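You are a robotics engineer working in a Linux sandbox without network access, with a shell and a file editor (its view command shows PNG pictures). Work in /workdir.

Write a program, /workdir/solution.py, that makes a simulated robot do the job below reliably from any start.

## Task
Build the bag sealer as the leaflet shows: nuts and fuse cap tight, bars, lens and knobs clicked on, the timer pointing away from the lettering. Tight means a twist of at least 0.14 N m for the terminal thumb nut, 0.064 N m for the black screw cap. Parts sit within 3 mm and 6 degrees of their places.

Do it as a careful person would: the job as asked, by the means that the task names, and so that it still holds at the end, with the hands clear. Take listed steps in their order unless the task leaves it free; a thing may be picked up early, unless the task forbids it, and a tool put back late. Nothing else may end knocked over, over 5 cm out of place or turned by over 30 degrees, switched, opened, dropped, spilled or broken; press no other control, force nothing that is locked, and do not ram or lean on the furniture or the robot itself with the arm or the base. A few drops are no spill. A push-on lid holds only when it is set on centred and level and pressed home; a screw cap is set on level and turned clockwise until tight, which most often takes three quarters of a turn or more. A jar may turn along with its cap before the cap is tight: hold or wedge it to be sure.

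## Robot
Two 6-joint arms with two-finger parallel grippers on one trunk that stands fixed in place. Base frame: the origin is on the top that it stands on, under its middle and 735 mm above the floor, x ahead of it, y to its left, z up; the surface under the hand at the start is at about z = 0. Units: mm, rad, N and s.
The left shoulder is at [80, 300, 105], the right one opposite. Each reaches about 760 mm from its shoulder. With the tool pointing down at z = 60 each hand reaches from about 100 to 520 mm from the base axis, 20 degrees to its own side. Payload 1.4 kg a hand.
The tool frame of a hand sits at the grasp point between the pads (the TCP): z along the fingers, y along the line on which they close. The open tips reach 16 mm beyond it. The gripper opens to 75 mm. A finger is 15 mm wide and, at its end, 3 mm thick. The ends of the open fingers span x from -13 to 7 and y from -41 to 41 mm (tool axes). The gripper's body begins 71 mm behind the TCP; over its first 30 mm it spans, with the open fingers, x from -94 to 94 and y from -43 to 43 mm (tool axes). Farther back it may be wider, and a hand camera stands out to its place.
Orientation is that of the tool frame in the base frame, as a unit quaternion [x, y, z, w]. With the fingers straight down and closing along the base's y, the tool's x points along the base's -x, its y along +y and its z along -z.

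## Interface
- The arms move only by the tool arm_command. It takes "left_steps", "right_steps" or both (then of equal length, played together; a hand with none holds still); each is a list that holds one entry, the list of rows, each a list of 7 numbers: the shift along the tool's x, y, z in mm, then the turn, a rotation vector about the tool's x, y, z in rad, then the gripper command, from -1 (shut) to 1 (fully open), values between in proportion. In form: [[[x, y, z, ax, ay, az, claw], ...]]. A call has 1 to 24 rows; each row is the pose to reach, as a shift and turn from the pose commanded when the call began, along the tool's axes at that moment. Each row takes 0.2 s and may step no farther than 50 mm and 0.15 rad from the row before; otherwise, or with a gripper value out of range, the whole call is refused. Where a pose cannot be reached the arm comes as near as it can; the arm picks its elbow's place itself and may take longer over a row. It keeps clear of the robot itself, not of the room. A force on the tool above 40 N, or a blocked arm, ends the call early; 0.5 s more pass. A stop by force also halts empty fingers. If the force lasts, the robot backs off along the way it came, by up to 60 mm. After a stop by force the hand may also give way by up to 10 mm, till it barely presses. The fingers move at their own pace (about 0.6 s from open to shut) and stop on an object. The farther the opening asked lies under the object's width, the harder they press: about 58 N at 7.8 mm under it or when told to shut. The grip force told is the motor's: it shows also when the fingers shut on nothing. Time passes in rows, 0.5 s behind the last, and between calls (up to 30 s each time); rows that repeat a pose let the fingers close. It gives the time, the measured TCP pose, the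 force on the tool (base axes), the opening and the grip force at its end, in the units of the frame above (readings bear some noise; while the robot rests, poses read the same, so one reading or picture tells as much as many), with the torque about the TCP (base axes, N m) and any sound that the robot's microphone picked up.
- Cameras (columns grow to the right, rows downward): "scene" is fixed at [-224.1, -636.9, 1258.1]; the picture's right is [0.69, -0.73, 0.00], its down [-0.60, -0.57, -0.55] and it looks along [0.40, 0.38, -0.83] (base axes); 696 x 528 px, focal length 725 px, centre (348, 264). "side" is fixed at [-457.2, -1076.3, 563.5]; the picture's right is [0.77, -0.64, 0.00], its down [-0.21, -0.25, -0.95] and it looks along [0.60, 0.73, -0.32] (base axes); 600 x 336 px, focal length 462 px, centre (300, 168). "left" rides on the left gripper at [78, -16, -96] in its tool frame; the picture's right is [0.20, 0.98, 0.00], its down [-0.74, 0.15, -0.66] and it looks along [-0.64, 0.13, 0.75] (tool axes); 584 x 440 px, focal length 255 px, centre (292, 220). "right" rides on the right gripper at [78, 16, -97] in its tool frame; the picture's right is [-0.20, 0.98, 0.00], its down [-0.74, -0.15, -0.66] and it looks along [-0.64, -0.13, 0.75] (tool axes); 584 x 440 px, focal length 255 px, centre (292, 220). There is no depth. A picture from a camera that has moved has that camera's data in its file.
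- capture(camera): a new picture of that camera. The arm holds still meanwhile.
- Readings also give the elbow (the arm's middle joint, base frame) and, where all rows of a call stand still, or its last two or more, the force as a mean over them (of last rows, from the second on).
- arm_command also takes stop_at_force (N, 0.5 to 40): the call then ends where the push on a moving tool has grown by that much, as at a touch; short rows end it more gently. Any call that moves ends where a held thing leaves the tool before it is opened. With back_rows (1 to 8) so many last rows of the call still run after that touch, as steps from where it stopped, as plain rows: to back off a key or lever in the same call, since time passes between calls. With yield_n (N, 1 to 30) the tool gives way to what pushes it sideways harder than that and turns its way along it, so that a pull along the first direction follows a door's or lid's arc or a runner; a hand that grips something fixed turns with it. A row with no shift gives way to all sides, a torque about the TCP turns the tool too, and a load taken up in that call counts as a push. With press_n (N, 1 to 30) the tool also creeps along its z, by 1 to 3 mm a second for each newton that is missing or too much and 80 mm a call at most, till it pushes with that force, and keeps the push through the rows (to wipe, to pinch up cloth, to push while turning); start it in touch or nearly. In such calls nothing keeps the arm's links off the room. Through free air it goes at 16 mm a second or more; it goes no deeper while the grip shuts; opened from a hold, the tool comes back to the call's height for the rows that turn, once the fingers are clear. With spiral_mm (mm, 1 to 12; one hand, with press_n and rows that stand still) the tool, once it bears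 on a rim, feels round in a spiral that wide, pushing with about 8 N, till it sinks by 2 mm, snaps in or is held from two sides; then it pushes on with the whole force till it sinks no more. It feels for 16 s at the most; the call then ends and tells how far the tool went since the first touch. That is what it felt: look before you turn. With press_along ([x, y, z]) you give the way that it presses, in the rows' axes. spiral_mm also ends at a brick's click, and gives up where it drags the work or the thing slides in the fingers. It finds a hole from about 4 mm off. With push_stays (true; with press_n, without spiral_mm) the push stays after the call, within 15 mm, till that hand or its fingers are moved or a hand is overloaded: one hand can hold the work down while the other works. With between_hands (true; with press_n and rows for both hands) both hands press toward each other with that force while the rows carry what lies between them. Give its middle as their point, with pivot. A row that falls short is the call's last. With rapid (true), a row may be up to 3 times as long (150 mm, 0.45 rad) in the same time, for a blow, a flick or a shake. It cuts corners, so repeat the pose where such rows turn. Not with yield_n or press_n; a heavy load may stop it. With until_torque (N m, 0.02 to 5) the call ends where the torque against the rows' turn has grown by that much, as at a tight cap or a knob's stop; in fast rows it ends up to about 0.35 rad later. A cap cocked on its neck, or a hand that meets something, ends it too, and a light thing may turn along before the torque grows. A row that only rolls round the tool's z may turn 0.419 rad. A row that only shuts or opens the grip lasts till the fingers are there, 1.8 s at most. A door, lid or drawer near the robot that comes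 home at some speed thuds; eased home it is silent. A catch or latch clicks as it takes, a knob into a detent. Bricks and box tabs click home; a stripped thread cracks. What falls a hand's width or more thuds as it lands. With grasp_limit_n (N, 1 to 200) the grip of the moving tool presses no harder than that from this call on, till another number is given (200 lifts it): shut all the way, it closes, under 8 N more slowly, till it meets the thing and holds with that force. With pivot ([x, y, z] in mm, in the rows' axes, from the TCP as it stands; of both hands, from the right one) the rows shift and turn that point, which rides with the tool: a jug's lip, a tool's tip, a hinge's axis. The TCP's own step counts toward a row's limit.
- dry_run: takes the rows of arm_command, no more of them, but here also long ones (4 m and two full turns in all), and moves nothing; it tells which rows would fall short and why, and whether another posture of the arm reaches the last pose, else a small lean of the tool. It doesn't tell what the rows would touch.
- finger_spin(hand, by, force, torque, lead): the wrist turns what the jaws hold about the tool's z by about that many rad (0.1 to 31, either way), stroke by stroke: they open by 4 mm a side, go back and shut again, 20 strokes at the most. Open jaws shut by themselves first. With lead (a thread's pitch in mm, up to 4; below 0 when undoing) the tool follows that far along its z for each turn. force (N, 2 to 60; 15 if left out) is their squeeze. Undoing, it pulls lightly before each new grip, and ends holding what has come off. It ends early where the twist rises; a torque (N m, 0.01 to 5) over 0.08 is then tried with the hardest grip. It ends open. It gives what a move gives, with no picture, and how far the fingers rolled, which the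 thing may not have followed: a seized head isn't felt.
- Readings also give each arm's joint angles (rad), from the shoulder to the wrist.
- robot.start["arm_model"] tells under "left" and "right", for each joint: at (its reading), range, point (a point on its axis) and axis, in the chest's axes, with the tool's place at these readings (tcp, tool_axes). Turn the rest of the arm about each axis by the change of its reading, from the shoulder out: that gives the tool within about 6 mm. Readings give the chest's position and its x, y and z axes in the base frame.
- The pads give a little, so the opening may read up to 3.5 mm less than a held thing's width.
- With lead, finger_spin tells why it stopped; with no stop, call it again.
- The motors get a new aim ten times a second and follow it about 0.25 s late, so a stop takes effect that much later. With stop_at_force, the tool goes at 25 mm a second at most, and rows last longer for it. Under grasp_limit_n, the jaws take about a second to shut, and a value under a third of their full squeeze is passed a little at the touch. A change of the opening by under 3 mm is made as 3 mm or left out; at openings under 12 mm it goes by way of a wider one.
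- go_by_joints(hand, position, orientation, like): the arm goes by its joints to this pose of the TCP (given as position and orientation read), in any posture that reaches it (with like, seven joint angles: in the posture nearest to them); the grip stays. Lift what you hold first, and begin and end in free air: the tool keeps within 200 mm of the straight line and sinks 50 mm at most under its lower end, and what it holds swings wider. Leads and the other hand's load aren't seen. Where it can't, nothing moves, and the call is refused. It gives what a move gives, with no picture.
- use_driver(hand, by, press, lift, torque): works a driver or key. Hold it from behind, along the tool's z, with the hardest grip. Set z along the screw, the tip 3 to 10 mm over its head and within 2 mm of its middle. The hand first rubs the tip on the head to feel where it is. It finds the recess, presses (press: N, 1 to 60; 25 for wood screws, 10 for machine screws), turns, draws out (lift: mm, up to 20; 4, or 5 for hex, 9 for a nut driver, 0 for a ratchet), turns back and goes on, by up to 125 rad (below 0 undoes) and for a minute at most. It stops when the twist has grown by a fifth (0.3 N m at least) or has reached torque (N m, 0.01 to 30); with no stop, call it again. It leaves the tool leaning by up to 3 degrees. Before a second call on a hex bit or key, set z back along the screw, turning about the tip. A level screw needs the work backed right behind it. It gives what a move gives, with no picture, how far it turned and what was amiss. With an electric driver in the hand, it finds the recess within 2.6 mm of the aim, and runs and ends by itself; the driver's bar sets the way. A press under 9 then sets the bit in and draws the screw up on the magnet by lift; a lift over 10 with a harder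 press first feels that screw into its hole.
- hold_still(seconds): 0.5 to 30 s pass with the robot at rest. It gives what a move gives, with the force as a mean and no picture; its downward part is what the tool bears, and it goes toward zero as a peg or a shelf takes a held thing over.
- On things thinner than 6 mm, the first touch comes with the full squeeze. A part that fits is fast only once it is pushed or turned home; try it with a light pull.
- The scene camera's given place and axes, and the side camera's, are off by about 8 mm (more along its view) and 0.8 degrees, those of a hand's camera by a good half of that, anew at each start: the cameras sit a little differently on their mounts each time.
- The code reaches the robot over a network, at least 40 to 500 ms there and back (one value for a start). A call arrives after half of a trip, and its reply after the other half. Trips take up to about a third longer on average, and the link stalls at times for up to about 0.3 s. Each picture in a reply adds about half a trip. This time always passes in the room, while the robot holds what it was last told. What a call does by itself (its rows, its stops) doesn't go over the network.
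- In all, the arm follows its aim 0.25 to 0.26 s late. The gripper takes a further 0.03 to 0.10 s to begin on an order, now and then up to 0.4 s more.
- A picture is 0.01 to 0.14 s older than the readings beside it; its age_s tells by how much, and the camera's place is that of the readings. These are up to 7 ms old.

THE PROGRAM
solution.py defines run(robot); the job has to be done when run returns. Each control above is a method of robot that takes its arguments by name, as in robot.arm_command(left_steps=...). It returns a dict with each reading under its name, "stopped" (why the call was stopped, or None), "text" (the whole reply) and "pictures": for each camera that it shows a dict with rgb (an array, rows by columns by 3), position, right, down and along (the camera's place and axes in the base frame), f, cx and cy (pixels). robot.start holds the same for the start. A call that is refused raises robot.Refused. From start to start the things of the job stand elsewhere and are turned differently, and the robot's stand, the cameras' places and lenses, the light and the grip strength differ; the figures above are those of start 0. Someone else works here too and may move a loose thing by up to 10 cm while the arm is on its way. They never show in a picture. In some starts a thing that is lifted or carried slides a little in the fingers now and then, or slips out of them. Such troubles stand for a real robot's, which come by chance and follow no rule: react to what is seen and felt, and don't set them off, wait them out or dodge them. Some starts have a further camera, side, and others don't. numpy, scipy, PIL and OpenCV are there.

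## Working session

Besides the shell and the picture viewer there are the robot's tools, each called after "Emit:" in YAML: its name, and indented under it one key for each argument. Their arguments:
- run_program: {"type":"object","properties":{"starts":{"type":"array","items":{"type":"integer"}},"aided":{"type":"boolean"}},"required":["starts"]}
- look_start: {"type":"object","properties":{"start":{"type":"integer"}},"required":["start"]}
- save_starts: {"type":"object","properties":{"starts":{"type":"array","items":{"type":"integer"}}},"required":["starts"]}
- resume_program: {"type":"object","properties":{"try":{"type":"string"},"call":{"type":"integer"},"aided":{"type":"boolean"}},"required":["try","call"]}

Start 0 reads:
t: 0.0
left_position: [398.7, 293.7, 117.1]
left_orientation: [-0.003, 1.0, -0.006, -0.004]
left_wrist_force: [-0.3, -0.3, -0.1]
left_wrist_torque: [-0.03, -0.01, 0.01]
left_finger_gap: 75.0
left_grasp_force: 0.1
left_joint angles: [0.01, 0.44, 0.0, 1.319, 1.389, 1.559, 0.016]
left_elbow: [192.1, 298.9, 343.9]
right_position: [397.1, -292.6, 124.0]
right_orientation: [0.004, 1.0, 0.008, -0.009]
right_wrist_force: [0.1, 0.0, 0.9]
right_wrist_torque: [-0.01, -0.03, -0.01]
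right_finger_gap: 75.0
right_grasp_force: 0.1
right_joint angles: [0.01, 0.447, 0.0, 1.283, 1.429, 1.553, 0.019]
right_elbow: [194.0, -298.9, 343.2]
chest position: [0.1, 0.0, 104.9]
chest axes: [[1.0, 0.0, 0.0], [0.0, 1.0, 0.0], [0.0, 0.0, 1.0]]
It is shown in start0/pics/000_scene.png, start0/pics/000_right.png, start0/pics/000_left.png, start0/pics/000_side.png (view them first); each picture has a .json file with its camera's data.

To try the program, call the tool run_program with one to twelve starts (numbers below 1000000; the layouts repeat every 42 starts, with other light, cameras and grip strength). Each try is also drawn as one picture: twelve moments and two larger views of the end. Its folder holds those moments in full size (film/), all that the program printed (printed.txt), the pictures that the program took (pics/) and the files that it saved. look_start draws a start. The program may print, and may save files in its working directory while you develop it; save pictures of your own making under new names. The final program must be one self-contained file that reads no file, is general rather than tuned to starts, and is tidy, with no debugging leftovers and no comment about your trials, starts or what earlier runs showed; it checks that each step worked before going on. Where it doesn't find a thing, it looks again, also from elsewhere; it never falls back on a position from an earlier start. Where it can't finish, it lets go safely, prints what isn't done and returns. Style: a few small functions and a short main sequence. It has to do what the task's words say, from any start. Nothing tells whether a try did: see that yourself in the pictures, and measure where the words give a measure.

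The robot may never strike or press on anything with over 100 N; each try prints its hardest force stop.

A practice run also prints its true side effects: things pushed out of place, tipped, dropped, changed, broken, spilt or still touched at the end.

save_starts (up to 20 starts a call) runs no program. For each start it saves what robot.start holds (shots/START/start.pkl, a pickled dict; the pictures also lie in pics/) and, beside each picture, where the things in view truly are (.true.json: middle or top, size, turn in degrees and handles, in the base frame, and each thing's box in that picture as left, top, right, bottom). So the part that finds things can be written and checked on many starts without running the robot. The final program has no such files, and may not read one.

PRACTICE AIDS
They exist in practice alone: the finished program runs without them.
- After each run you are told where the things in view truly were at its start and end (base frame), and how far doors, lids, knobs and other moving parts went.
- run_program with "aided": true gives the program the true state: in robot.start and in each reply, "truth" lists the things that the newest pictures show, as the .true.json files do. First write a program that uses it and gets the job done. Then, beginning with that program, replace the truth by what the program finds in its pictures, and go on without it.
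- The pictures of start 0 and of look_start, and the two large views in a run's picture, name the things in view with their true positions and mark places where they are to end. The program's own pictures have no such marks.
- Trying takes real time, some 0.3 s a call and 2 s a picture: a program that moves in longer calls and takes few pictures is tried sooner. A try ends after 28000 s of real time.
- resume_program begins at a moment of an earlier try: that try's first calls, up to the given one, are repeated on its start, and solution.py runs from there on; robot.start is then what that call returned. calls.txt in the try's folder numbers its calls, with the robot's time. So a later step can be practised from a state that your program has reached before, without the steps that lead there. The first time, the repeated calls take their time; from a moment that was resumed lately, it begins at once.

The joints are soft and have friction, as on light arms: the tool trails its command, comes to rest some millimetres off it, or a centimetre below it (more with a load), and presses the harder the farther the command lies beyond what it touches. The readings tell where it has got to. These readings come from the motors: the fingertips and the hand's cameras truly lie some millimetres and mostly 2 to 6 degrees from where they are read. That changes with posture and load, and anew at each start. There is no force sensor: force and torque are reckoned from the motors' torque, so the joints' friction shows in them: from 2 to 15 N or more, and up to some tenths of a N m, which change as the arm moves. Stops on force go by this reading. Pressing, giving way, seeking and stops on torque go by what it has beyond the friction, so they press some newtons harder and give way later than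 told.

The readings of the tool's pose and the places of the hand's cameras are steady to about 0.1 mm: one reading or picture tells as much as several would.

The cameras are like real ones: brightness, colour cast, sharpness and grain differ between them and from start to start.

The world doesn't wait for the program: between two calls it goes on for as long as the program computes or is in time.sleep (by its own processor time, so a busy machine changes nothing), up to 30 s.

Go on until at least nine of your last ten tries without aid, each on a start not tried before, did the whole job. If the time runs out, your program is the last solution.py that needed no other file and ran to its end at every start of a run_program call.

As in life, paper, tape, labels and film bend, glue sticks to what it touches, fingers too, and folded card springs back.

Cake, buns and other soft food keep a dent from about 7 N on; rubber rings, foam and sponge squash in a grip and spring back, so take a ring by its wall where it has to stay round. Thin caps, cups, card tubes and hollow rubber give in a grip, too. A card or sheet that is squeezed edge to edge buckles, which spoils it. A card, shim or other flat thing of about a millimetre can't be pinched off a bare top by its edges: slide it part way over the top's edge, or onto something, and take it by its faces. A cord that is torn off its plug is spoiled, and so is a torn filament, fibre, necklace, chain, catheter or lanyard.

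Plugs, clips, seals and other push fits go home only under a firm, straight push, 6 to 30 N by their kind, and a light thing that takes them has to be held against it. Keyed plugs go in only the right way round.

```bash
cd /workdir; ls -laR . | head -50; nproc; free -g; python3 -c "import cv2, scipy, numpy; print(cv2.__version__, scipy.__version__, numpy.__version__)"; pip list 2>/dev/null
```

```text
.:
total 16
drwxr-xr-x  4 agent agent 4096 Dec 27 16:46 .
drwxr-xr-x 22 root  root  4096 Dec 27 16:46 ..
drwxr-xr-x  2 agent agent 4096 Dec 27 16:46 pics
drwxr-xr-x  3 agent agent 4096 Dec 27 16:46 start0

./pics:
total 8
drwxr-xr-x 2 agent agent 4096 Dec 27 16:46 .
drwxr-xr-x 4 agent agent 4096 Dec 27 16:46 ..

./start0:
total 12
drwxr-xr-x 3 agent agent 4096 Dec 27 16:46 .
drwxr-xr-x 4 agent agent 4096 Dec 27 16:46 ..
drwxr-xr-x 2 agent agent 4096 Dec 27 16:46 pics

./start0/pics:
total 1532
drwxr-xr-x 2 agent agent   4096 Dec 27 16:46 .
drwxr-xr-x 3 agent agent   4096 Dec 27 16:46 ..
-rw-r--r-- 1 agent agent    195 Jan  1  1970 000_left.json
-rw-r--r-- 1 agent agent 343432 Jan  1  1970 000_left.png
-rw-r--r-- 1 agent agent    196 Jan  1  1970 000_right.json
-rw-r--r-- 1 agent agent 337955 Jan  1  1970 000_right.png
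-rw-r--r-- 1 agent agent    197 Jan  1  1970 000_scene.json
-rw-r--r-- 1 agent agent 550952 Jan  1  1970 000_scene.png
-rw-r--r-- 1 agent agent    195 Jan  1  1970 000_side.json
-rw-r--r-- 1 agent agent 303340 Jan  1  1970 000_side.png
2
               total        used        free      shared  buff/cache   available
Mem:               3           0           3           0           0           3
Swap:              0           0           0
4.12.0 1.16.1 2.3.5
```

View /workdir/start0/pics/000_scene.png

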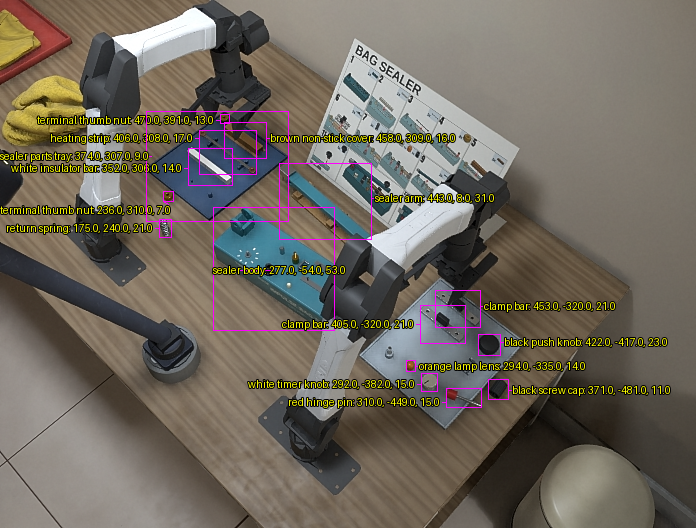

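View /workdir/start0/pics/000_right.png

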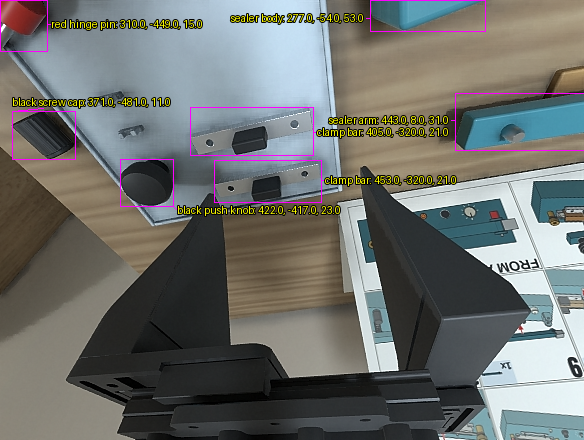

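View /workdir/start0/pics/000_left.png

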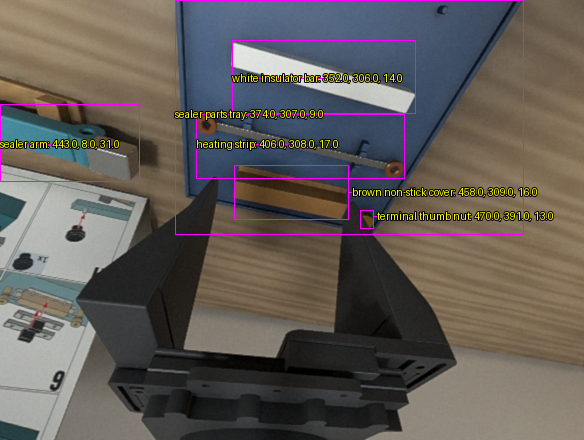

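View /workdir/start0/pics/000_side.png

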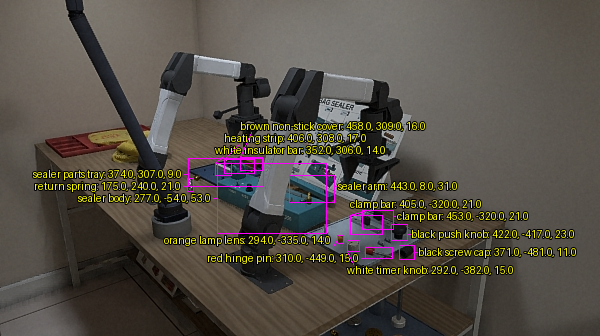

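Emit:
save_starts:
  starts: [0,1,2,3,4,5,6,7,8,9,10,11,12,13,14,15,16,17,18,19]

```text
shots/0: start.pkl, pics/000_scene.true.json, pics/000_right.true.json, pics/000_left.true.json, pics/000_side.true.json
shots/1: start.pkl, pics/000_scene.true.json, pics/000_right.true.json, pics/000_left.true.json, pics/000_side.true.json
shots/2: start.pkl, pics/000_scene.true.json, pics/000_right.true.json, pics/000_left.true.json, pics/000_side.true.json
shots/3: start.pkl, pics/000_scene.true.json, pics/000_right.true.json, pics/000_left.true.json, pics/000_side.true.json
shots/4: start.pkl, pics/000_scene.true.json, pics/000_right.true.json, pics/000_left.true.json, pics/000_side.true.json
shots/5: start.pkl, pics/000_scene.true.json, pics/000_right.true.json, pics/000_left.true.json, pics/000_side.true.json
shots/6: start.pkl, pics/000_scene.true.json, pics/000_right.true.json, pics/000_left.true.json, pics/000_side.true.json
shots/7: start.pkl, pics/000_scene.true.json, pics/000_right.true.json, pics/000_left.true.json, pics/000_side.true.json
shots/8: start.pkl, pics/000_scene.true.json, pics/000_right.true.json, pics/000_left.true.json, pics/000_side.true.json
shots/9: start.pkl, pics/000_scene.true.json, pics/000_right.true.json, pics/000_left.true.json, pics/000_side.true.json
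shots/10: start.pkl, pics/000_scene.true.json, pics/000_right.true.json, pics/000_left.true.json, pics/000_side.true.json
shots/11: start.pkl, pics/000_scene.true.json, pics/000_right.true.json, pics/000_left.true.json, pics/000_side.true.json
shots/12: start.pkl, pics/000_scene.true.json, pics/000_right.true.json, pics/000_left.true.json, pics/000_side.true.json
shots/13: start.pkl, pics/000_scene.true.json, pics/000_right.true.json, pics/000_left.true.json, pics/000_side.true.json
shots/14: start.pkl, pics/000_scene.true.json, pics/000_right.true.json, pics/000_left.true.json, pics/000_side.true.json
shots/15: start.pkl, pics/000_scene.true.json, pics/000_right.true.json, pics/000_left.true.json, pics/000_side.true.json
shots/16: start.pkl, pics/000_scene.true.json, pics/000_right.true.json, pics/000_left.true.json, pics/000_side.true.json
shots/17: start.pkl, pics/000_scene.true.json, pics/000_right.true.json, pics/000_left.true.json, pics/000_side.true.json
shots/18: start.pkl, pics/000_scene.true.json, pics/000_right.true.json, pics/000_left.true.json, pics/000_side.true.json
shots/19: start.pkl, pics/000_scene.true.json, pics/000_right.true.json, pics/000_left.true.json, pics/000_side.true.json
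```

```bash
cd /workdir; cat start0/pics/*.json; python3 --version; which gcc g++ cc; python3 -c "import torch" ; python3 -c "import sklearn"; python3 -c "import matplotlib"; python3 -c "import mujoco"; python3 -c "import numba"
```

```text
{"position": [321.1, 278.9, 214.9], "right": [-0.2095, 0.9777, -0.0111], "down": [0.7411, 0.1662, 0.6504], "along": [0.6379, 0.1281, -0.7594], "f": 254.9, "cx": 292.0, "cy": 220.0, "age_s": 0.05}{"position": [320.4, -276.7, 221.3], "right": [0.2107, 0.9775, 0.0121], "down": [0.7482, -0.1692, 0.6416], "along": [0.6291, -0.1262, -0.767], "f": 254.9, "cx": 292.0, "cy": 220.0, "age_s": 0.042}{"position": [-224.1, -636.9, 1258.1], "right": [0.6885, -0.7252, 0.0], "down": [-0.6042, -0.5736, -0.5531], "along": [0.4011, 0.3809, -0.8331], "f": 725.3, "cx": 348.0, "cy": 264.0, "age_s": 0.08}{"position": [-457.2, -1076.3, 563.5], "right": [0.7697, -0.6384, 0.0], "down": [-0.2073, -0.25, -0.9458], "along": [0.6038, 0.728, -0.3248], "f": 461.6, "cx": 300.0, "cy": 168.0, "age_s": 0.077}Python 3.13.15which: no gcc in (/usr/local/sbin:/usr/local/bin:/usr/sbin:/usr/bin:/sbin:/bin)
which: no g++ in (/usr/local/sbin:/usr/local/bin:/usr/sbin:/usr/bin:/sbin:/bin)
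which: no cc in (/usr/local/sbin:/usr/local/bin:/usr/sbin:/usr/bin:/sbin:/bin)
Traceback (most recent call last):
  File "<string>", line 1, in <module>
    import torch
ModuleNotFoundError: No module named 'torch'
Traceback (most recent call last):
  File "<string>", line 1, in <module>
    import sklearn
ModuleNotFoundError: No module named 'sklearn'
Traceback (most recent call last):
  File "<string>", line 1, in <module>
    import matplotlib
ModuleNotFoundError: No module named 'matplotlib'
Traceback (most recent call last):
  File "<string>", line 1, in <module>
    import numba
ModuleNotFoundError: No module named 'numba'
```

```bash
cd /workdir; ls shots/0 shots/0/pics; python3 -c "
import json,pickle
for c in ['scene']:
    d=json.load(open(f'shots/0/pics/000_{c}.true.json'))
    print(type(d))
    if isinstance(d,dict):
        for k,v in d.items():
            if isinstance(v,list):
                for x in v: print(k,x)
            else: print(k,v)
    else:
        for x in d: print(x)
s=pickle.load(open('shots/0/start.pkl','rb'))
for k,v in s.items():
    if k!='pictures': print(k, repr(v)[:1800])
"
```

```text
shots/0:
pics
start.pkl

shots/0/pics:
000_left.json
000_left.png
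000_left.true.json
000_right.json
000_right.png
000_right.true.json
000_scene.json
000_scene.png
000_scene.true.json
000_side.json
000_side.png
000_side.true.json
<class 'dict'>
time_s 0.0
things {'name': 'sealer body', 'centre': [277.0, -54.0, 53.0], 'size': [350.0, 110.0, 106.0], 'yaw': -83.0, 'tilt': 0, 'foot_top_z': [0.0, 106.0], 'box': [213, 207, 334, 330]}
things {'name': 'white insulator bar', 'centre': [352.0, 306.0, 14.0], 'size': [130.0, 14.0, 16.0], 'yaw': -88.0, 'tilt': 0, 'foot_top_z': [6.0, 22.0], 'box': [188, 148, 232, 185]}
things {'name': 'heating strip', 'centre': [406.0, 308.0, 17.0], 'size': [180.0, 16.0, 4.0], 'yaw': -88.0, 'tilt': 0, 'foot_top_z': [15.0, 19.0], 'box': [199, 130, 256, 174]}
things {'name': 'brown non-stick cover', 'centre': [458.0, 309.0, 16.0], 'size': [108.0, 30.0, 20.0], 'yaw': -88.0, 'tilt': 0, 'foot_top_z': [6.0, 26.0], 'box': [224, 122, 266, 158]}
things {'name': 'return spring', 'centre': [175.0, 240.0, 21.0], 'size': [18.0, 18.0, 41.0], 'yaw': 144.0, 'tilt': 0, 'foot_top_z': [0.0, 41.0], 'box': [159, 219, 171, 237]}
things {'name': 'sealer arm', 'centre': [443.0, 8.0, 31.0], 'size': [328.0, 26.0, 35.0], 'yaw': -93.0, 'tilt': 0, 'foot_top_z': [13.0, 48.0], 'box': [279, 163, 371, 239]}
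things {'name': 'red hinge pin', 'centre': [310.0, -449.0, 15.0], 'size': [18.0, 64.0, 18.0], 'yaw': -159.0, 'tilt': 0, 'foot_top_z': [6.0, 24.0], 'box': [446, 388, 481, 407]}
things {'name': 'terminal thumb nut', 'centre': [236.0, 310.0, 7.0], 'size': [21.0, 21.0, 14.0], 'yaw': -8.0, 'tilt': 0, 'foot_top_z': [0.0, 14.0], 'box': [163, 191, 173, 201]}
things {'name': 'terminal thumb nut', 'centre': [470.0, 391.0, 13.0], 'size': [21.0, 21.0, 14.0], 'yaw': -90.0, 'tilt': 0, 'foot_top_z': [6.0, 20.0], 'box': [220, 114, 229, 123]}
things {'name': 'clamp bar', 'centre': [405.0, -320.0, 21.0], 'size': [100.0, 16.0, 30.0], 'yaw': -90.0, 'tilt': 0, 'foot_top_z': [6.0, 36.0], 'box': [420, 305, 465, 343]}
things {'name': 'clamp bar', 'centre': [453.0, -320.0, 21.0], 'size': [100.0, 16.0, 30.0], 'yaw': -90.0, 'tilt': 0, 'foot_top_z': [6.0, 36.0], 'box': [435, 290, 480, 327]}
things {'name': 'black push knob', 'centre': [422.0, -417.0, 23.0], 'size': [40.0, 40.0, 34.0], 'yaw': -30.0, 'tilt': 0, 'foot_top_z': [6.0, 40.0], 'box': [478, 334, 500, 355]}
things {'name': 'black screw cap', 'centre': [371.0, -481.0, 11.0], 'size': [23.0, 23.0, 30.0], 'yaw': -85.0, 'tilt': 89, 'foot_top_z': [-5.0, 28.0], 'box': [488, 379, 508, 399]}
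things {'name': 'orange lamp lens', 'centre': [294.0, -335.0, 14.0], 'size': [16.0, 16.0, 16.0], 'yaw': -166.0, 'tilt': 0, 'foot_top_z': [6.0, 23.0], 'box': [406, 360, 415, 371]}
things {'name': 'white timer knob', 'centre': [292.0, -382.0, 15.0], 'size': [28.0, 28.0, 18.0], 'yaw': 78.0, 'tilt': 0, 'foot_top_z': [6.0, 24.0], 'box': [421, 373, 437, 391]}
things {'name': 'sealer parts tray', 'centre': [374.0, 307.0, 9.0], 'size': [210.0, 240.0, 18.0], 'yaw': -88.0, 'tilt': 0, 'foot_top_z': [0.0, 18.0], 'box': [146, 111, 288, 221]}
stopped None
text 't: 0.0\nleft_position: [398.7, 293.7, 117.1]\nleft_orientation: [-0.003, 1.0, -0.006, -0.004]\nleft_wrist_force: [-0.3, -0.3, -0.1]\nleft_wrist_torque: [-0.03, -0.01, 0.01]\nleft_finger_gap: 75.0\nleft_grasp_force: 0.1\nleft_joint angles: [0.01, 0.44, 0.0, 1.319, 1.389, 1.559, 0.016]\nleft_elbow: [192.1, 298.9, 343.9]\nright_position: [397.1, -292.6, 124.0]\nright_orientation: [0.004, 1.0, 0.008, -0.009]\nright_wrist_force: [0.1, 0.0, 0.9]\nright_wrist_torque: [-0.01, -0.03, -0.01]\nright_finger_gap: 75.0\nright_grasp_force: 0.1\nright_joint angles: [0.01, 0.447, 0.0, 1.283, 1.429, 1.553, 0.019]\nright_elbow: [194.0, -298.9, 343.2]\nchest position: [0.1, 0.0, 104.9]\nchest axes: [[1.0, 0.0, 0.0], [0.0, 1.0, 0.0], [0.0, 0.0, 1.0]]'
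t 0.0
left_position [398.7, 293.7, 117.1]
left_orientation [-0.003, 1.0, -0.006, -0.004]
left_wrist_force [-0.3, -0.3, -0.1]
left_wrist_torque [-0.03, -0.01, 0.01]
left_finger_gap 75.0
left_grasp_force 0.1
left_joint angles [0.01, 0.44, 0.0, 1.319, 1.389, 1.559, 0.016]
left_elbow [192.1, 298.9, 343.9]
right_position [397.1, -292.6, 124.0]
right_orientation [0.004, 1.0, 0.008, -0.009]
right_wrist_force [0.1, 0.0, 0.9]
right_wrist_torque [-0.01, -0.03, -0.01]
right_finger_gap 75.0
right_grasp_force 0.1
right_joint angles [0.01, 0.447, 0.0, 1.283, 1.429, 1.553, 0.019]
right_elbow [194.0, -298.9, 343.2]
chest position [0.1, 0.0, 104.9]
chest axes [[1.0, 0.0, 0.0], [0.0, 1.0, 0.0], [0.0, 0.0, 1.0]]
arm_model {'left': {'at': [0.01012, 0.43947, 0.0, 1.31912, 1.38946, 1.55875, 0.01641], 'range': [[-2.58309, 3.01942], [-1.53589, 2.05949], [0.0, 0.0], [0.03491, 3.05433], [-1.53589, 1.53589], [0.03491, 3.10669], [-2.05949, 2.05949]], 'point': [[60.0, 300.0, -40.9], [80.0, 299.8, 0.0], [80.0, 299.8, 0.0], [192.3, 298.6, 239.0], [444.2, 296.1, 252.2], [483.2, 295.7, 177.9], [443.5, 295.7, 142.9]], 'axis': [[0.0, 0.0, -1.0], [0.0101, 0.9999, 0.0], [0.0, 0.0, 0.0], [0.0101, 0.9999, 0.0], [0.0101, 0.9999, 0.0], [0.9999, -0.0101, -0.0063], [0.0064, 0.012, 0.9999]], 'slides': [False, False, False, False, False, False, False], 'tcp': [398.7, 293.8, 12.2], 'tool_axes': [[-1.0, -0.0063, 0.0065], [-0.0064, 0.9999, -0.0119], [-0.0064, -0.012, -0.9999]]}, 'right': {'at': [0.011, 0.44628, 0.0, 1.28317, 1.4296, 1.55422, 0.01902], 'range': [[-2.58309, 3.01942], [-1.53589, 2.05949], [0.0, 0.0], [0.03491, 3.05433], [-1.53589, 1.53589], [0.03491, 3.10669], [-2.05949, 2.05949]], 'point': [[60.0, -300.0, -40.9], [80.0, -299.8, 0.0], [80.0, -299.8, 0.0], [193.9, -298.5, 238.2], [445.3, -295.8, 258.7], [483.5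, -295.4, 184.0], [443.4, -295.2, 149.4]], 'axis': [[0.0, 0.0, 1.0], [-0.0109, 0.9999, 0.0], [0.0, 0.0, 0.0], [-0.0109, 0.9999, 0.0], [-0.0109, 0.9999, 0.0], [-0.9998, -0.0109, 0.0175], [-0.0177, 0.0164, -0.9997]], 'slides': [False, False, False, False, False, False, False], 'tcp': [397.1, -292.7, 19.2], 'tool_axes': [[-0.9998, 0.008, 0.0178], [0.0083, 0.9998, 0.0163], [-0.0177, 0.0164, -0.9997]]}}
```

```bash
cd /workdir; mkdir -p tmp; python3 -c "
from PIL import Image
ims=[Image.open(f'shots/{i}/pics/000_scene.png') for i in range(1,7)]
W=Image.new('RGB',(696*3,528*2))
for i,im in enumerate(ims): W.paste(im,((i%3)*696,(i//3)*528))
W.save('tmp/m.png')
"
python3 - <<'E'
import json,glob
for s in range(20):
    T={}
    for f in glob.glob(f'/workdir/shots/{s}/pics/*.true.json'):
        for t in json.load(open(f))['things']:
            T[(t['name'],tuple(t['centre']))]=t
    out=[]
    for (n,c),t in sorted(T.items()):
        out.append(f"{n.split()[-1][:4] if n!='white insulator bar' and n!='white timer knob' else n.split()[1][:4]}({c[0]:.0f},{c[1]:.0f},{c[2]:.0f}|{t['yaw']:.0f}{'/T%d'%t['tilt'] if t['tilt'] else ''})")
    print(s,' '.join(out))
E
```

```text
0 knob(422,-417,23|-30) cap(371,-481,11|-85/T89) cove(458,309,16|-88) bar(405,-320,21|-90) bar(453,-320,21|-90) stri(406,308,17|-88) lens(294,-335,14|-166) pin(310,-449,15|-159) spri(175,240,21|144) arm(443,8,31|-93) body(277,-54,53|-83) tray(374,307,9|-88) nut(236,310,7|-8) nut(470,391,13|-90) insu(352,306,14|-88) time(292,-382,15|78)
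1 knob(440,-315,23|-90) cap(218,-200,12|180/T90) cove(449,395,16|-91) bar(405,-220,21|-90) bar(453,-220,21|-90) stri(397,396,17|-91) lens(288,-333,14|-27) pin(365,-349,15|-7/T13) spri(259,378,27|-177) arm(421,110,31|-81) body(238,60,53|-115) tray(365,-255,9|-90) nut(269,491,13|-137) nut(470,314,13|84) insu(343,398,14|-91) time(344,-189,15|-135)
2 knob(469,-411,23|-92) cap(441,-300,18|-24/T90) cove(449,285,16|-90) bar(358,-323,13|63/T98) bar(405,-320,21|-90) stri(397,285,17|-90) lens(360,-241,8|9) pin(363,-437,15|-116) spri(259,236,27|100) arm(428,-22,31|-89) body(270,-28,53|-93) tray(365,285,9|-90) nut(267,357,13|134) nut(494,363,9|100/T27) insu(343,285,14|-90) time(294,-441,15|80)
3 knob(431,-278,23|92) cap(297,-185,18|-122/T90) cove(449,435,16|-90) bar(392,-184,13|92/T98) bar(453,-170,21|-90) fuse(285,-140,22|-90) stri(397,435,17|-90) lens(285,-293,14|176) pin(280,-247,15|120) spri(139,406,21|-42) arm(438,95,31|-95) body(315,116,53|-94) nut(228,509,7|-61) nut(341,551,9|-168/T46) insu(343,435,14|-90) time(340,-121,15|155)
4 knob(456,-423,23|-77) cap(374,-398,18|-92/T90) cove(449,285,16|-90) bar(400,-338,21|-77) bar(447,-327,21|-77) stri(397,285,17|-90) lens(340,-293,14|-171) pin(379,-441,15|-77/T1) spri(285,198,27|77) arm(417,0,31|-89) body(292,-21,53|-98) tray(365,285,9|-90) nut(273,348,13|-36) nut(494,260,9|24/T27) insu(343,285,14|-90) time(313,-339,15|-164)
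5 knob(425,-276,23|129) cap(253,-265,18|176/T90) cove(468,472,16|-84) bar(394,-163,21|-93) bar(442,-165,21|-93) fuse(276,-127,22|-93) stri(416,467,17|-84) lens(303,-214,14|-96) pin(333,-289,15|107) spri(142,347,21|77) arm(463,124,31|-86) body(325,133,53|-91) nut(278,496,13|95) nut(469,388,13|29) insu(363,461,14|-84) time(252,-193,15|-92)
6 knob(441,-352,23|136) cap(268,-260,21|-88) cove(470,365,16|-82) bar(387,-229,21|-88) bar(435,-227,21|-88) fuse(265,-205,22|-87) stri(417,405,17|-84) lens(563,-265,8|-164) pin(309,-335,15|19) spri(285,276,21|-128) arm(409,42,31|-81) body(279,63,53|-89) nut(282,417,13|-80) nut(484,474,13|-19) insu(364,400,14|-84) time(342,-236,15|-115)
7 knob(434,-280,23|-91) cap(264,-169,17|78/T89) cove(449,435,16|-90) bar(401,-185,21|-91) bar(449,-185,21|-91) stri(397,435,17|-90) lens(263,-253,14|50) pin(346,-247,15|130) spri(209,351,21|-32) arm(441,92,31|-86) body(245,127,53|92) tray(360,-219,9|-91) nut(256,512,13|-164) nut(494,410,9|25/T26) insu(343,435,14|-90) time(334,-147,15|-142)
8 knob(398,-301,23|65) cap(282,-275,18|-175/T90) cove(399,393,16|-90) bar(327,-213,21|-80) bar(375,-204,21|-80) stri(347,393,17|-90) lens(199,-333,14|128) pin(262,-350,15|114) spri(216,311,27|60) arm(365,100,31|-88) body(216,81,53|-74) tray(294,-254,9|-80) nut(218,458,13|2) nut(420,482,13|-99) insu(293,392,14|-90) time(229,-262,15|15)
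9 knob(440,-315,23|-90) cap(346,-268,18|87/T90) cove(453,375,16|74) bar(405,-220,21|-90) bar(453,-220,21|-90) stri(400,401,17|-90) lens(192,-219,8|105/T90) pin(335,-354,14|33/T11) spri(200,322,21|-178) arm(399,65,31|-99) body(248,74,53|-86) tray(365,-255,9|-90) nut(261,475,13|96) nut(293,400,13|-90) insu(346,400,14|-90) time(343,-215,15|-90)
10 knob(432,-404,23|-74) cap(249,-337,21|-90) cove(449,285,16|-90) bar(324,-329,13|-139/T98) bar(417,-311,21|-90) fuse(248,-282,22|-90) stri(397,285,17|-90) lens(349,-490,8|136/T180) pin(236,-446,15|128) spri(206,234,21|-62) arm(386,-19,31|-92) body(247,-32,53|-78) nut(256,309,13|52) nut(494,374,9|-164/T28) insu(343,285,14|-90) time(324,-261,15|60)
11 knob(440,-265,23|-90) cap(282,-288,18|55/T90) cove(456,457,16|-86) bar(405,-170,21|-90) bar(453,-170,21|-90) stri(404,454,17|-86) lens(323,-121,14|11) pin(255,-227,15|-85/T12) spri(317,374,27|-4) arm(445,128,31|-82) body(317,103,53|-91) tray(365,-205,9|-90) nut(263,459,13|-154) nut(280,540,13|-56) insu(351,450,14|-86) time(347,-199,15|95)
12 knob(414,-304,23|23) cap(247,-239,18|26/T90) cove(449,498,16|87) bar(383,-180,21|-89) bar(431,-179,21|-89) fuse(262,-151,22|-89) stri(409,452,17|-90) lens(304,-230,14|-178) pin(337,-327,15|-165) spri(212,321,21|145) arm(434,146,31|-94) body(257,101,53|-84) nut(237,545,10|96/T90) nut(302,453,13|-90) insu(355,453,14|-90) time(326,-133,15|-178)
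13 knob(457,-385,23|-99) cap(389,-404,18|-86/T90) cove(449,335,16|-90) bar(402,-291,21|-96) bar(450,-296,21|-96) fuse(286,-248,22|-96) stri(397,335,17|-90) lens(358,-345,14|151) pin(275,-407,15|-179) spri(121,222,21|55) arm(413,20,31|-99) body(246,19,53|-100) nut(290,335,13|-90) nut(315,449,9|38/T27) insu(343,335,14|-90) time(329,-270,15|53)
14 knob(440,-315,23|-90) cap(292,-294,18|175/T90) cove(449,385,16|-90) bar(405,-220,21|-90) bar(453,-220,21|-90) stri(397,385,17|-90) lens(347,-179,14|48) pin(282,-369,9|88) spri(149,305,21|154) arm(462,68,31|-81) body(271,64,53|-81) tray(365,-255,9|-90) nut(275,416,13|-67) nut(338,499,9|20/T27) insu(343,385,14|-90) time(358,-260,15|125)
15 knob(417,-412,23|-85) cap(306,-319,18|107/T90) cove(438,288,16|-89) bar(374,-320,21|-85) bar(422,-316,21|-85) stri(386,287,17|-89) lens(316,-377,14|-39) pin(338,-418,15|-85/T1) spri(167,188,21|129) arm(426,-53,31|-86) body(302,-43,53|-83) tray(354,287,9|-89) nut(293,379,13|73) nut(492,370,7|29) insu(332,286,14|-89) time(257,-423,15|-17)
16 knob(458,-348,23|-56) cap(279,-291,21|-81) cove(458,392,16|-90) bar(393,-248,21|-81) bar(441,-240,21|-81) fuse(270,-237,22|-81) stri(406,393,17|-90) lens(348,-302,14|-112) pin(329,-346,15|-73) spri(118,243,21|68) arm(446,92,31|-96) body(305,56,53|-91) nut(110,463,7|21) nut(236,406,7|-110) insu(352,393,14|-90) time(344,-203,15|-131)
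17 knob(436,-325,23|-81) cap(304,-197,18|171/T90) cove(450,411,16|-84) bar(387,-237,21|-81) bar(434,-229,21|-81) fuse(264,-226,22|-81) stri(398,406,17|-84) lens(348,-258,14|-82) pin(372,-367,15|121) spri(143,251,21|105) arm(409,61,31|-86) body(267,43,53|-90) nut(285,455,13|-84) nut(307,417,13|-27) insu(344,400,14|-84) time(302,-280,15|-129)
18 knob(440,-315,23|-90) cap(365,-284,18|24/T90) cove(431,388,16|-90) bar(405,-220,21|-90) bar(453,-220,21|-90) stri(379,388,17|-90) lens(306,-271,14|-114) pin(255,-357,14|-45/T16) spri(147,246,21|-153) arm(429,33,31|-73) body(267,64,53|-100) tray(365,-255,9|-90) nut(239,389,13|-158) nut(493,353,7|174) insu(325,388,14|-90) time(352,-186,15|138)
19 knob(420,-312,23|25) cap(285,-245,21|-90) cove(449,385,16|-90) bar(405,-220,21|-90) bar(453,-220,21|-90) stri(397,385,17|-90) lens(236,-185,8|170) pin(249,-313,15|-77/T96) spri(164,281,21|113) arm(446,41,31|-85) body(314,68,53|-90) tray(365,-255,9|-90) nut(293,432,13|87) nut(495,335,9|75/T22) insu(343,385,14|-90) time(343,-215,15|-90)
```

View /workdir/tmp/m.png

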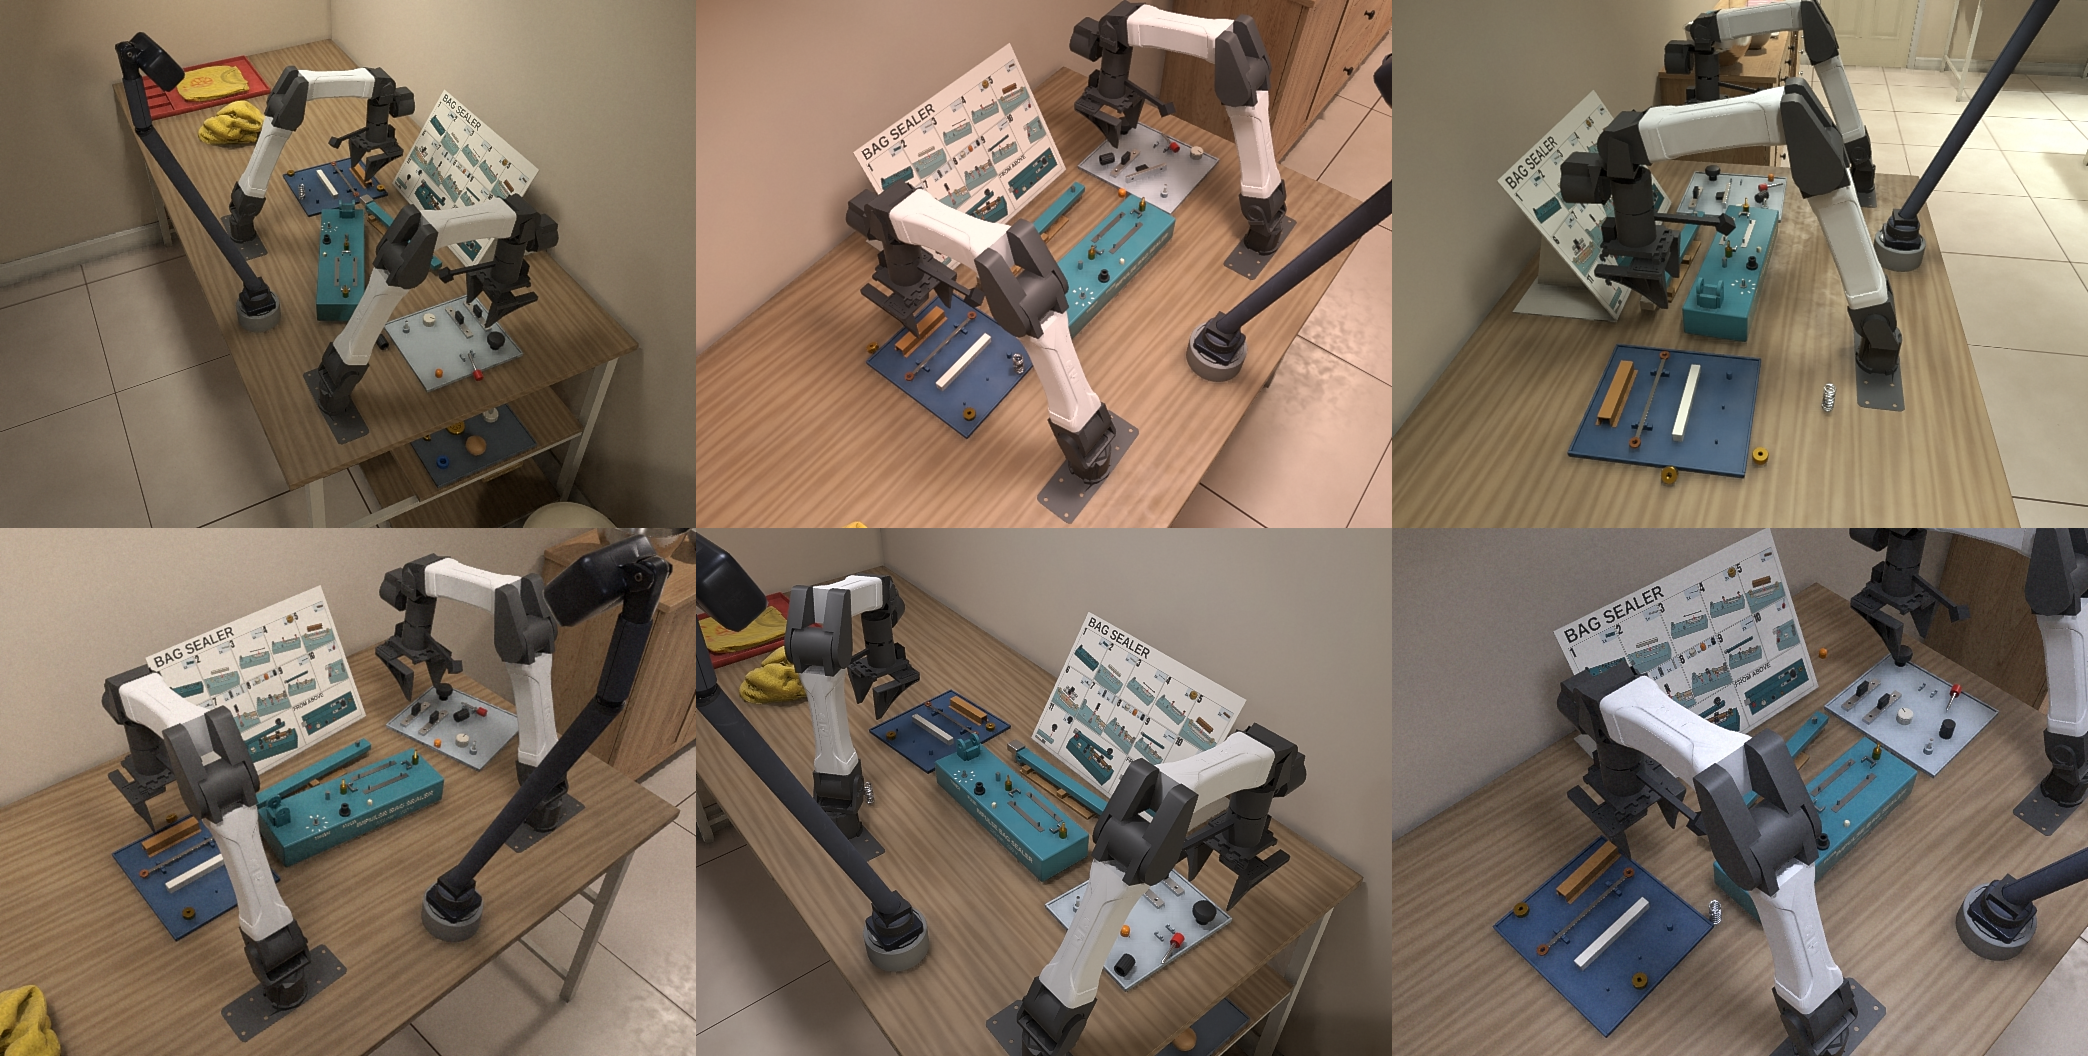

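Emit:
save_starts:
  starts: [20,21,22,23,24,25,26,27,28,29,30,31,32,33,34,35,36,37,38,39]

```text
shots/20: start.pkl, pics/000_scene.true.json, pics/000_right.true.json, pics/000_left.true.json, pics/000_side.true.json
shots/21: start.pkl, pics/000_scene.true.json, pics/000_right.true.json, pics/000_left.true.json, pics/000_side.true.json
shots/22: start.pkl, pics/000_scene.true.json, pics/000_right.true.json, pics/000_left.true.json, pics/000_side.true.json
shots/23: start.pkl, pics/000_scene.true.json, pics/000_right.true.json, pics/000_left.true.json, pics/000_side.true.json
shots/24: start.pkl, pics/000_scene.true.json, pics/000_right.true.json, pics/000_left.true.json, pics/000_side.true.json
shots/25: start.pkl, pics/000_scene.true.json, pics/000_right.true.json, pics/000_left.true.json, pics/000_side.true.json
shots/26: start.pkl, pics/000_scene.true.json, pics/000_right.true.json, pics/000_left.true.json, pics/000_side.true.json
shots/27: start.pkl, pics/000_scene.true.json, pics/000_right.true.json, pics/000_left.true.json, pics/000_side.true.json
shots/28: start.pkl, pics/000_scene.true.json, pics/000_right.true.json, pics/000_left.true.json, pics/000_side.true.json
shots/29: start.pkl, pics/000_scene.true.json, pics/000_right.true.json, pics/000_left.true.json, pics/000_side.true.json
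shots/30: start.pkl, pics/000_scene.true.json, pics/000_right.true.json, pics/000_left.true.json, pics/000_side.true.json
shots/31: start.pkl, pics/000_scene.true.json, pics/000_right.true.json, pics/000_left.true.json, pics/000_side.true.json
shots/32: start.pkl, pics/000_scene.true.json, pics/000_right.true.json, pics/000_left.true.json, pics/000_side.true.json
shots/33: start.pkl, pics/000_scene.true.json, pics/000_right.true.json, pics/000_left.true.json, pics/000_side.true.json
shots/34: start.pkl, pics/000_scene.true.json, pics/000_right.true.json, pics/000_left.true.json, pics/000_side.true.json
shots/35: start.pkl, pics/000_scene.true.json, pics/000_right.true.json, pics/000_left.true.json, pics/000_side.true.json
shots/36: start.pkl, pics/000_scene.true.json, pics/000_right.true.json, pics/000_left.true.json, pics/000_side.true.json
shots/37: start.pkl, pics/000_scene.true.json, pics/000_right.true.json, pics/000_left.true.json, pics/000_side.true.json
shots/38: start.pkl, pics/000_scene.true.json, pics/000_right.true.json, pics/000_left.true.json, pics/000_side.true.json
shots/39: start.pkl, pics/000_scene.true.json, pics/000_right.true.json, pics/000_left.true.json, pics/000_side.true.json
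```

Emit:
save_starts:
  starts: [40,41,42,43,44,84]

```text
shots/40: start.pkl, pics/000_scene.true.json, pics/000_right.true.json, pics/000_left.true.json, pics/000_side.true.json
shots/41: start.pkl, pics/000_scene.true.json, pics/000_right.true.json, pics/000_left.true.json, pics/000_side.true.json
shots/42: start.pkl, pics/000_scene.true.json, pics/000_right.true.json, pics/000_left.true.json, pics/000_side.true.json
shots/43: start.pkl, pics/000_scene.true.json, pics/000_right.true.json, pics/000_left.true.json, pics/000_side.true.json
shots/44: start.pkl, pics/000_scene.true.json, pics/000_right.true.json, pics/000_left.true.json, pics/000_side.true.json
shots/84: start.pkl, pics/000_scene.true.json, pics/000_right.true.json, pics/000_left.true.json, pics/000_side.true.json
```

Emit:
look_start:
  start: 7

```text
t: 0.0
left_position: [397.6, 292.6, 113.0]
left_orientation: [-0.004, 1.0, -0.009, -0.006]
left_wrist_force: [-0.4, -0.1, -0.4]
left_wrist_torque: [-0.02, -0.03, 0.0]
left_finger_gap: 75.0
left_grasp_force: 0.0
left_joint angles: [0.01, 0.44, 0.0, 1.337, 1.377, 1.553, 0.017]
left_elbow: [192.0, 297.9, 344.0]
right_position: [399.1, -293.3, 121.6]
right_orientation: [0.004, 1.0, 0.006, -0.008]
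right_wrist_force: [-0.5, -0.5, -0.3]
right_wrist_torque: [0.06, 0.03, 0.02]
right_finger_gap: 75.0
right_grasp_force: 0.0
right_joint angles: [0.012, 0.452, 0.0, 1.285, 1.421, 1.559, 0.019]
right_elbow: [195.0, -298.0, 341.8]
chest position: [-0.0, 0.0, 105.0]
chest axes: [[1.0, 0.0, 0.0], [0.0, 1.0, 0.0], [0.0, 0.0, 1.0]]
pictures: runs/004_start7/pics/000_scene.png, runs/004_start7/pics/000_right.png, runs/004_start7/pics/000_left.png, runs/004_start7/pics/000_side.png
```

View /workdir/runs/004_start7/pics/000_scene.png

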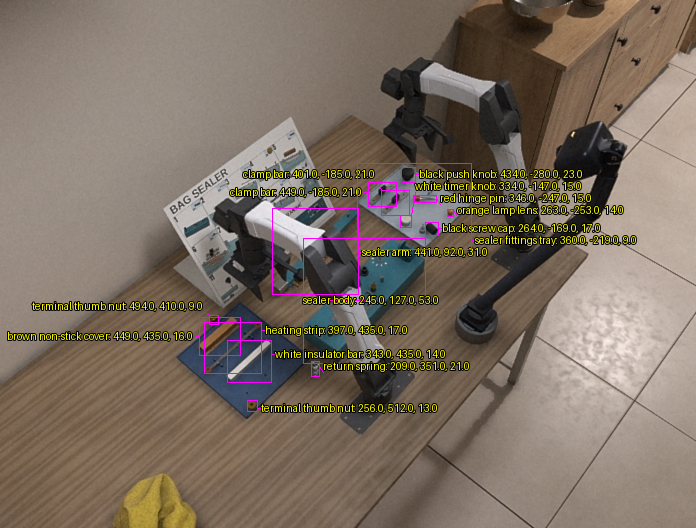

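```bash
cd /workdir; cat > tmp/lay.py <<'E'
import json,glob,sys
import numpy as np
def things(s):
    T={}
    for f in glob.glob(f'/workdir/shots/{s}/pics/*.true.json'):
        for t in json.load(open(f))['things']:
            T[(t['name'],tuple(t['centre']))]=t
    return list(T.values())
if __name__=='__main__':
    by={}
    for s in list(range(42))+[42,43,44,84]:
        for t in things(s): by.setdefault(t['name'],[]).append((s,t))
    for n,L in by.items():
        L2=[(s,t) for s,t in L if s<42]
        C=np.array([t['centre'] for s,t in L2])
        print(n,len(L2),L2[0][1]['size'],'x',C[:,0].min(),C[:,0].max(),'y',C[:,1].min(),C[:,1].max())
        print('    tilted:',[(s,t['tilt'],int(t['centre'][2])) for s,t in L2 if t['tilt']>2])
        if n in('sealer body','sealer arm','white insulator bar','heating strip','brown non-stick cover'): print('    yaw',[int(t['yaw']) for s,t in L2])
        if n in('return spring','glass fuse','black screw cap') or 'fuse' in n: print('    z',[int(t['centre'][2]) for s,t in L2 if t['tilt']<=2])
    for s in (0,42,84): print([(t['centre'],t['yaw']) for t in things(s) if t['name'] in('sealer body','return spring','orange lamp lens')])
E
python3 tmp/lay.py
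```

```text
sealer body 42 [350.0, 110.0, 106.0] x 216.0 325.0 y -54.0 133.0
    tilted: []
    yaw [-83, -115, -93, -94, -98, -91, -89, 92, -74, -86, -78, -91, -84, -100, -81, -83, -91, -90, -100, -90, -79, -77, 78, -88, -87, -99, -98, 92, -105, -104, -82, -104, -104, -86, -66, -98, -86, -99, -99, -90, -94, -82]
white insulator bar 42 [130.0, 14.0, 16.0] x 293.0 383.0 y 285.0 461.0
    tilted: []
    yaw [-88, -91, -90, -90, -90, -84, -84, -90, -90, -90, -90, -86, -90, -90, -90, -89, -90, -84, -90, -90, -82, -83, -90, -87, -91, -81, -90, -80, -84, -88, -80, -90, -89, -90, -93, -90, -92, -89, -91, -90, -90, -90]
heating strip 42 [180.0, 16.0, 4.0] x 347.0 436.0 y 285.0 467.0
    tilted: []
    yaw [-88, -91, -90, -90, -90, -84, -84, -90, -90, -90, -90, -86, -90, -90, -90, -89, -90, -84, -90, -90, -82, -83, -90, -87, -91, -81, -90, -80, -84, -88, -80, -90, -89, -90, -93, -90, -92, -89, -91, -90, -90, -90]
brown non-stick cover 42 [108.0, 30.0, 20.0] x 399.0 488.0 y 285.0 498.0
    tilted: []
    yaw [-88, -91, -90, -90, -90, -84, -82, -90, -90, 74, -90, -86, 87, -90, -90, -89, -90, -84, -90, -90, -82, -83, -90, -87, -91, -83, -101, -80, -84, -88, -80, -85, -89, -90, -93, -90, -92, -89, -91, -90, -90, -90]
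return spring 41 [18.0, 18.0, 41.0] x 118.0 328.0 y 164.0 406.0
    tilted: []
    z [21, 27, 27, 21, 27, 21, 21, 21, 27, 21, 21, 27, 21, 21, 21, 21, 21, 21, 21, 21, 21, 21, 21, 21, 21, 27, 21, 21, 21, 27, 21, 27, 21, 27, 21, 27, 27, 21, 21, 21, 21]
sealer arm 42 [328.0, 26.0, 35.0] x 365.0 463.0 y -66.0 146.0
    tilted: []
    yaw [-93, -81, -89, -95, -89, -86, -81, -86, -88, -99, -92, -82, -94, -99, -81, -86, -96, -86, -73, -85, -84, -89, -109, -93, -76, -93, -100, -90, -95, -90, -88, -93, -94, -74, -89, -92, -92, -85, -92, -80, -106, -91]
red hinge pin 42 [18.0, 64.0, 18.0] x 214.0 545.0 y -454.0 -218.0
    tilted: [(1, 13, 15), (9, 11, 14), (11, 12, 15), (18, 16, 14), (19, 96, 15), (20, 23, 9), (22, 45, 9), (24, 125, 9), (26, 10, 14), (32, 25, 13), (35, 32, 14), (40, 8, 9), (41, 90, 9)]
terminal thumb nut 84 [21.0, 21.0, 14.0] x 110.0 495.0 y 170.0 551.0
    tilted: [(2, 27, 9), (3, 46, 9), (4, 27, 9), (7, 26, 9), (10, 28, 9), (12, 90, 10), (13, 27, 9), (14, 27, 9), (19, 22, 9), (25, 46, 9), (26, 28, 9), (29, 30, 9), (31, 27, 9), (32, 90, 10), (34, 28, 9), (35, 31, 9), (39, 46, 9), (39, 30, 9)]
clamp bar 84 [100.0, 16.0, 30.0] x 309.0 465.0 y -357.0 -155.0
    tilted: [(2, 98, 13), (3, 98, 13), (10, 98, 13), (24, 98, 13), (25, 98, 13), (30, 98, 13), (34, 98, 13)]
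black push knob 42 [40.0, 40.0, 34.0] x 230.0 469.0 y -475.0 -246.0
    tilted: []
black screw cap 41 [23.0, 23.0, 30.0] x 176.0 441.0 y -481.0 -65.0
    tilted: [(0, 89, 11), (1, 90, 12), (2, 90, 18), (3, 90, 18), (4, 90, 18), (5, 90, 18), (7, 89, 17), (8, 90, 18), (9, 90, 18), (11, 90, 18), (12, 90, 18), (13, 90, 18), (14, 90, 18), (15, 90, 18), (17, 90, 18), (18, 90, 18), (20, 90, 18), (21, 90, 18), (22, 90, 18), (24, 90, 18), (25, 90, 12), (26, 90, 18), (28, 90, 18), (29, 90, 18), (30, 90, 18), (31, 90, 17), (32, 90, 18), (33, 90, 12), (34, 90, 18), (35, 90, 18), (37, 90, 18), (39, 90, 18), (40, 90, 18), (41, 90, 18)]
    z [21, 21, 21, 21, 21, 21, 21]
orange lamp lens 42 [16.0, 16.0, 16.0] x 192.0 563.0 y -490.0 -121.0
    tilted: [(9, 90, 8), (10, 180, 8), (41, 90, 8)]
white timer knob 42 [28.0, 28.0, 18.0] x 229.0 384.0 y -441.0 -121.0
    tilted: []
sealer parts tray 7 [210.0, 240.0, 18.0] x 346.0 396.0 y 285.0 458.0
    tilted: []
sealer fittings tray 14 [210.0, 240.0, 18.0] x 294.0 385.0 y -282.0 -187.0
    tilted: []
fuse 23 [6.0, 6.0, 32.0] x 216.0 294.0 y -313.0 -127.0
    tilted: []
    z [22, 22, 22, 22, 22, 22, 22, 22, 22, 22, 22, 22, 22, 22, 22, 22, 22, 22, 22, 22, 22, 22, 22]
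[([277.0, -54.0, 53.0], -83.0), ([175.0, 240.0, 21.0], 144.0), ([294.0, -335.0, 14.0], -166.0)]
[([277.0, -54.0, 53.0], -83.0), ([175.0, 240.0, 21.0], 144.0), ([294.0, -335.0, 14.0], -166.0)]
[([277.0, -54.0, 53.0], -83.0), ([175.0, 240.0, 21.0], 144.0), ([294.0, -335.0, 14.0], -166.0)]
```

```bash
cd /workdir; cat > solution.py <<'E'
import numpy as np, time
from scipy.spatial.transform import Rotation as Rot
from PIL import Image
DOWN=np.diag([-1.,1,-1])
class Arm:
    def __init__(s,robot,side):
        s.r=robot; s.side=side; s.last=robot.start; s.claw=1.0
    def pose(s):
        return np.array(s.last[s.side+'_position']), Rot.from_quat(s.last[s.side+'_orientation']).as_matrix()
    def move(s,p,R,step=35,**kw):
        p0,R0=s.pose()
        d=R0.T@(np.array(p)-p0); rv=Rot.from_matrix(R0.T@R).as_rotvec()
        n=int(max(1,np.ceil(np.linalg.norm(d)/step),np.ceil(np.linalg.norm(rv)/0.13)))
        rows=[[*(d*k/n),*(rv*k/n),s.claw] for k in range(1,n+1)]
        t=time.time()
        s.last=s.r.arm_command(**{s.side+'_steps':[[list(map(float,r)) for r in rows]]},**kw)
        p1,R1=s.pose()
        print(s.side,'move',np.round(p),'err',np.round(p1-p,1),np.round(np.degrees(Rot.from_matrix(R1@R.T).as_rotvec()),1),s.last['stopped'],list(s.last.get('pictures',{}).keys()),s.last['t'],round(time.time()-t,2))
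def ori(pitch=0,yaw=0):
    return Rot.from_euler('z',yaw,degrees=True).as_matrix()@Rot.from_euler('y',-pitch,degrees=True).as_matrix()@DOWN
def run(robot):
    L=Arm(robot,'left'); R=Arm(robot,'right')
    print([a for a in dir(robot) if not a.startswith('_')])
    R.move([380,-300,220],ori())
    print(R.last['text'])
    for p,o in [([440,-120,200],ori(0,0)),([450,-120,230],ori(15,0)),([450,-20,230],ori(15,0)),([450,80,230],ori(15,0)),([450,80,140],ori(10,0)),([450,-20,140],ori(10,0)),([450,-120,140],ori(10,0))]:
        R.move(p,o)
        t=time.time()
        c=robot.capture(camera='right')
        print('cap',round(time.time()-t,2),list(c.keys()), c['t'] if 't' in c else None)
    print(c['text'])
E
```

```text
(no output)
```

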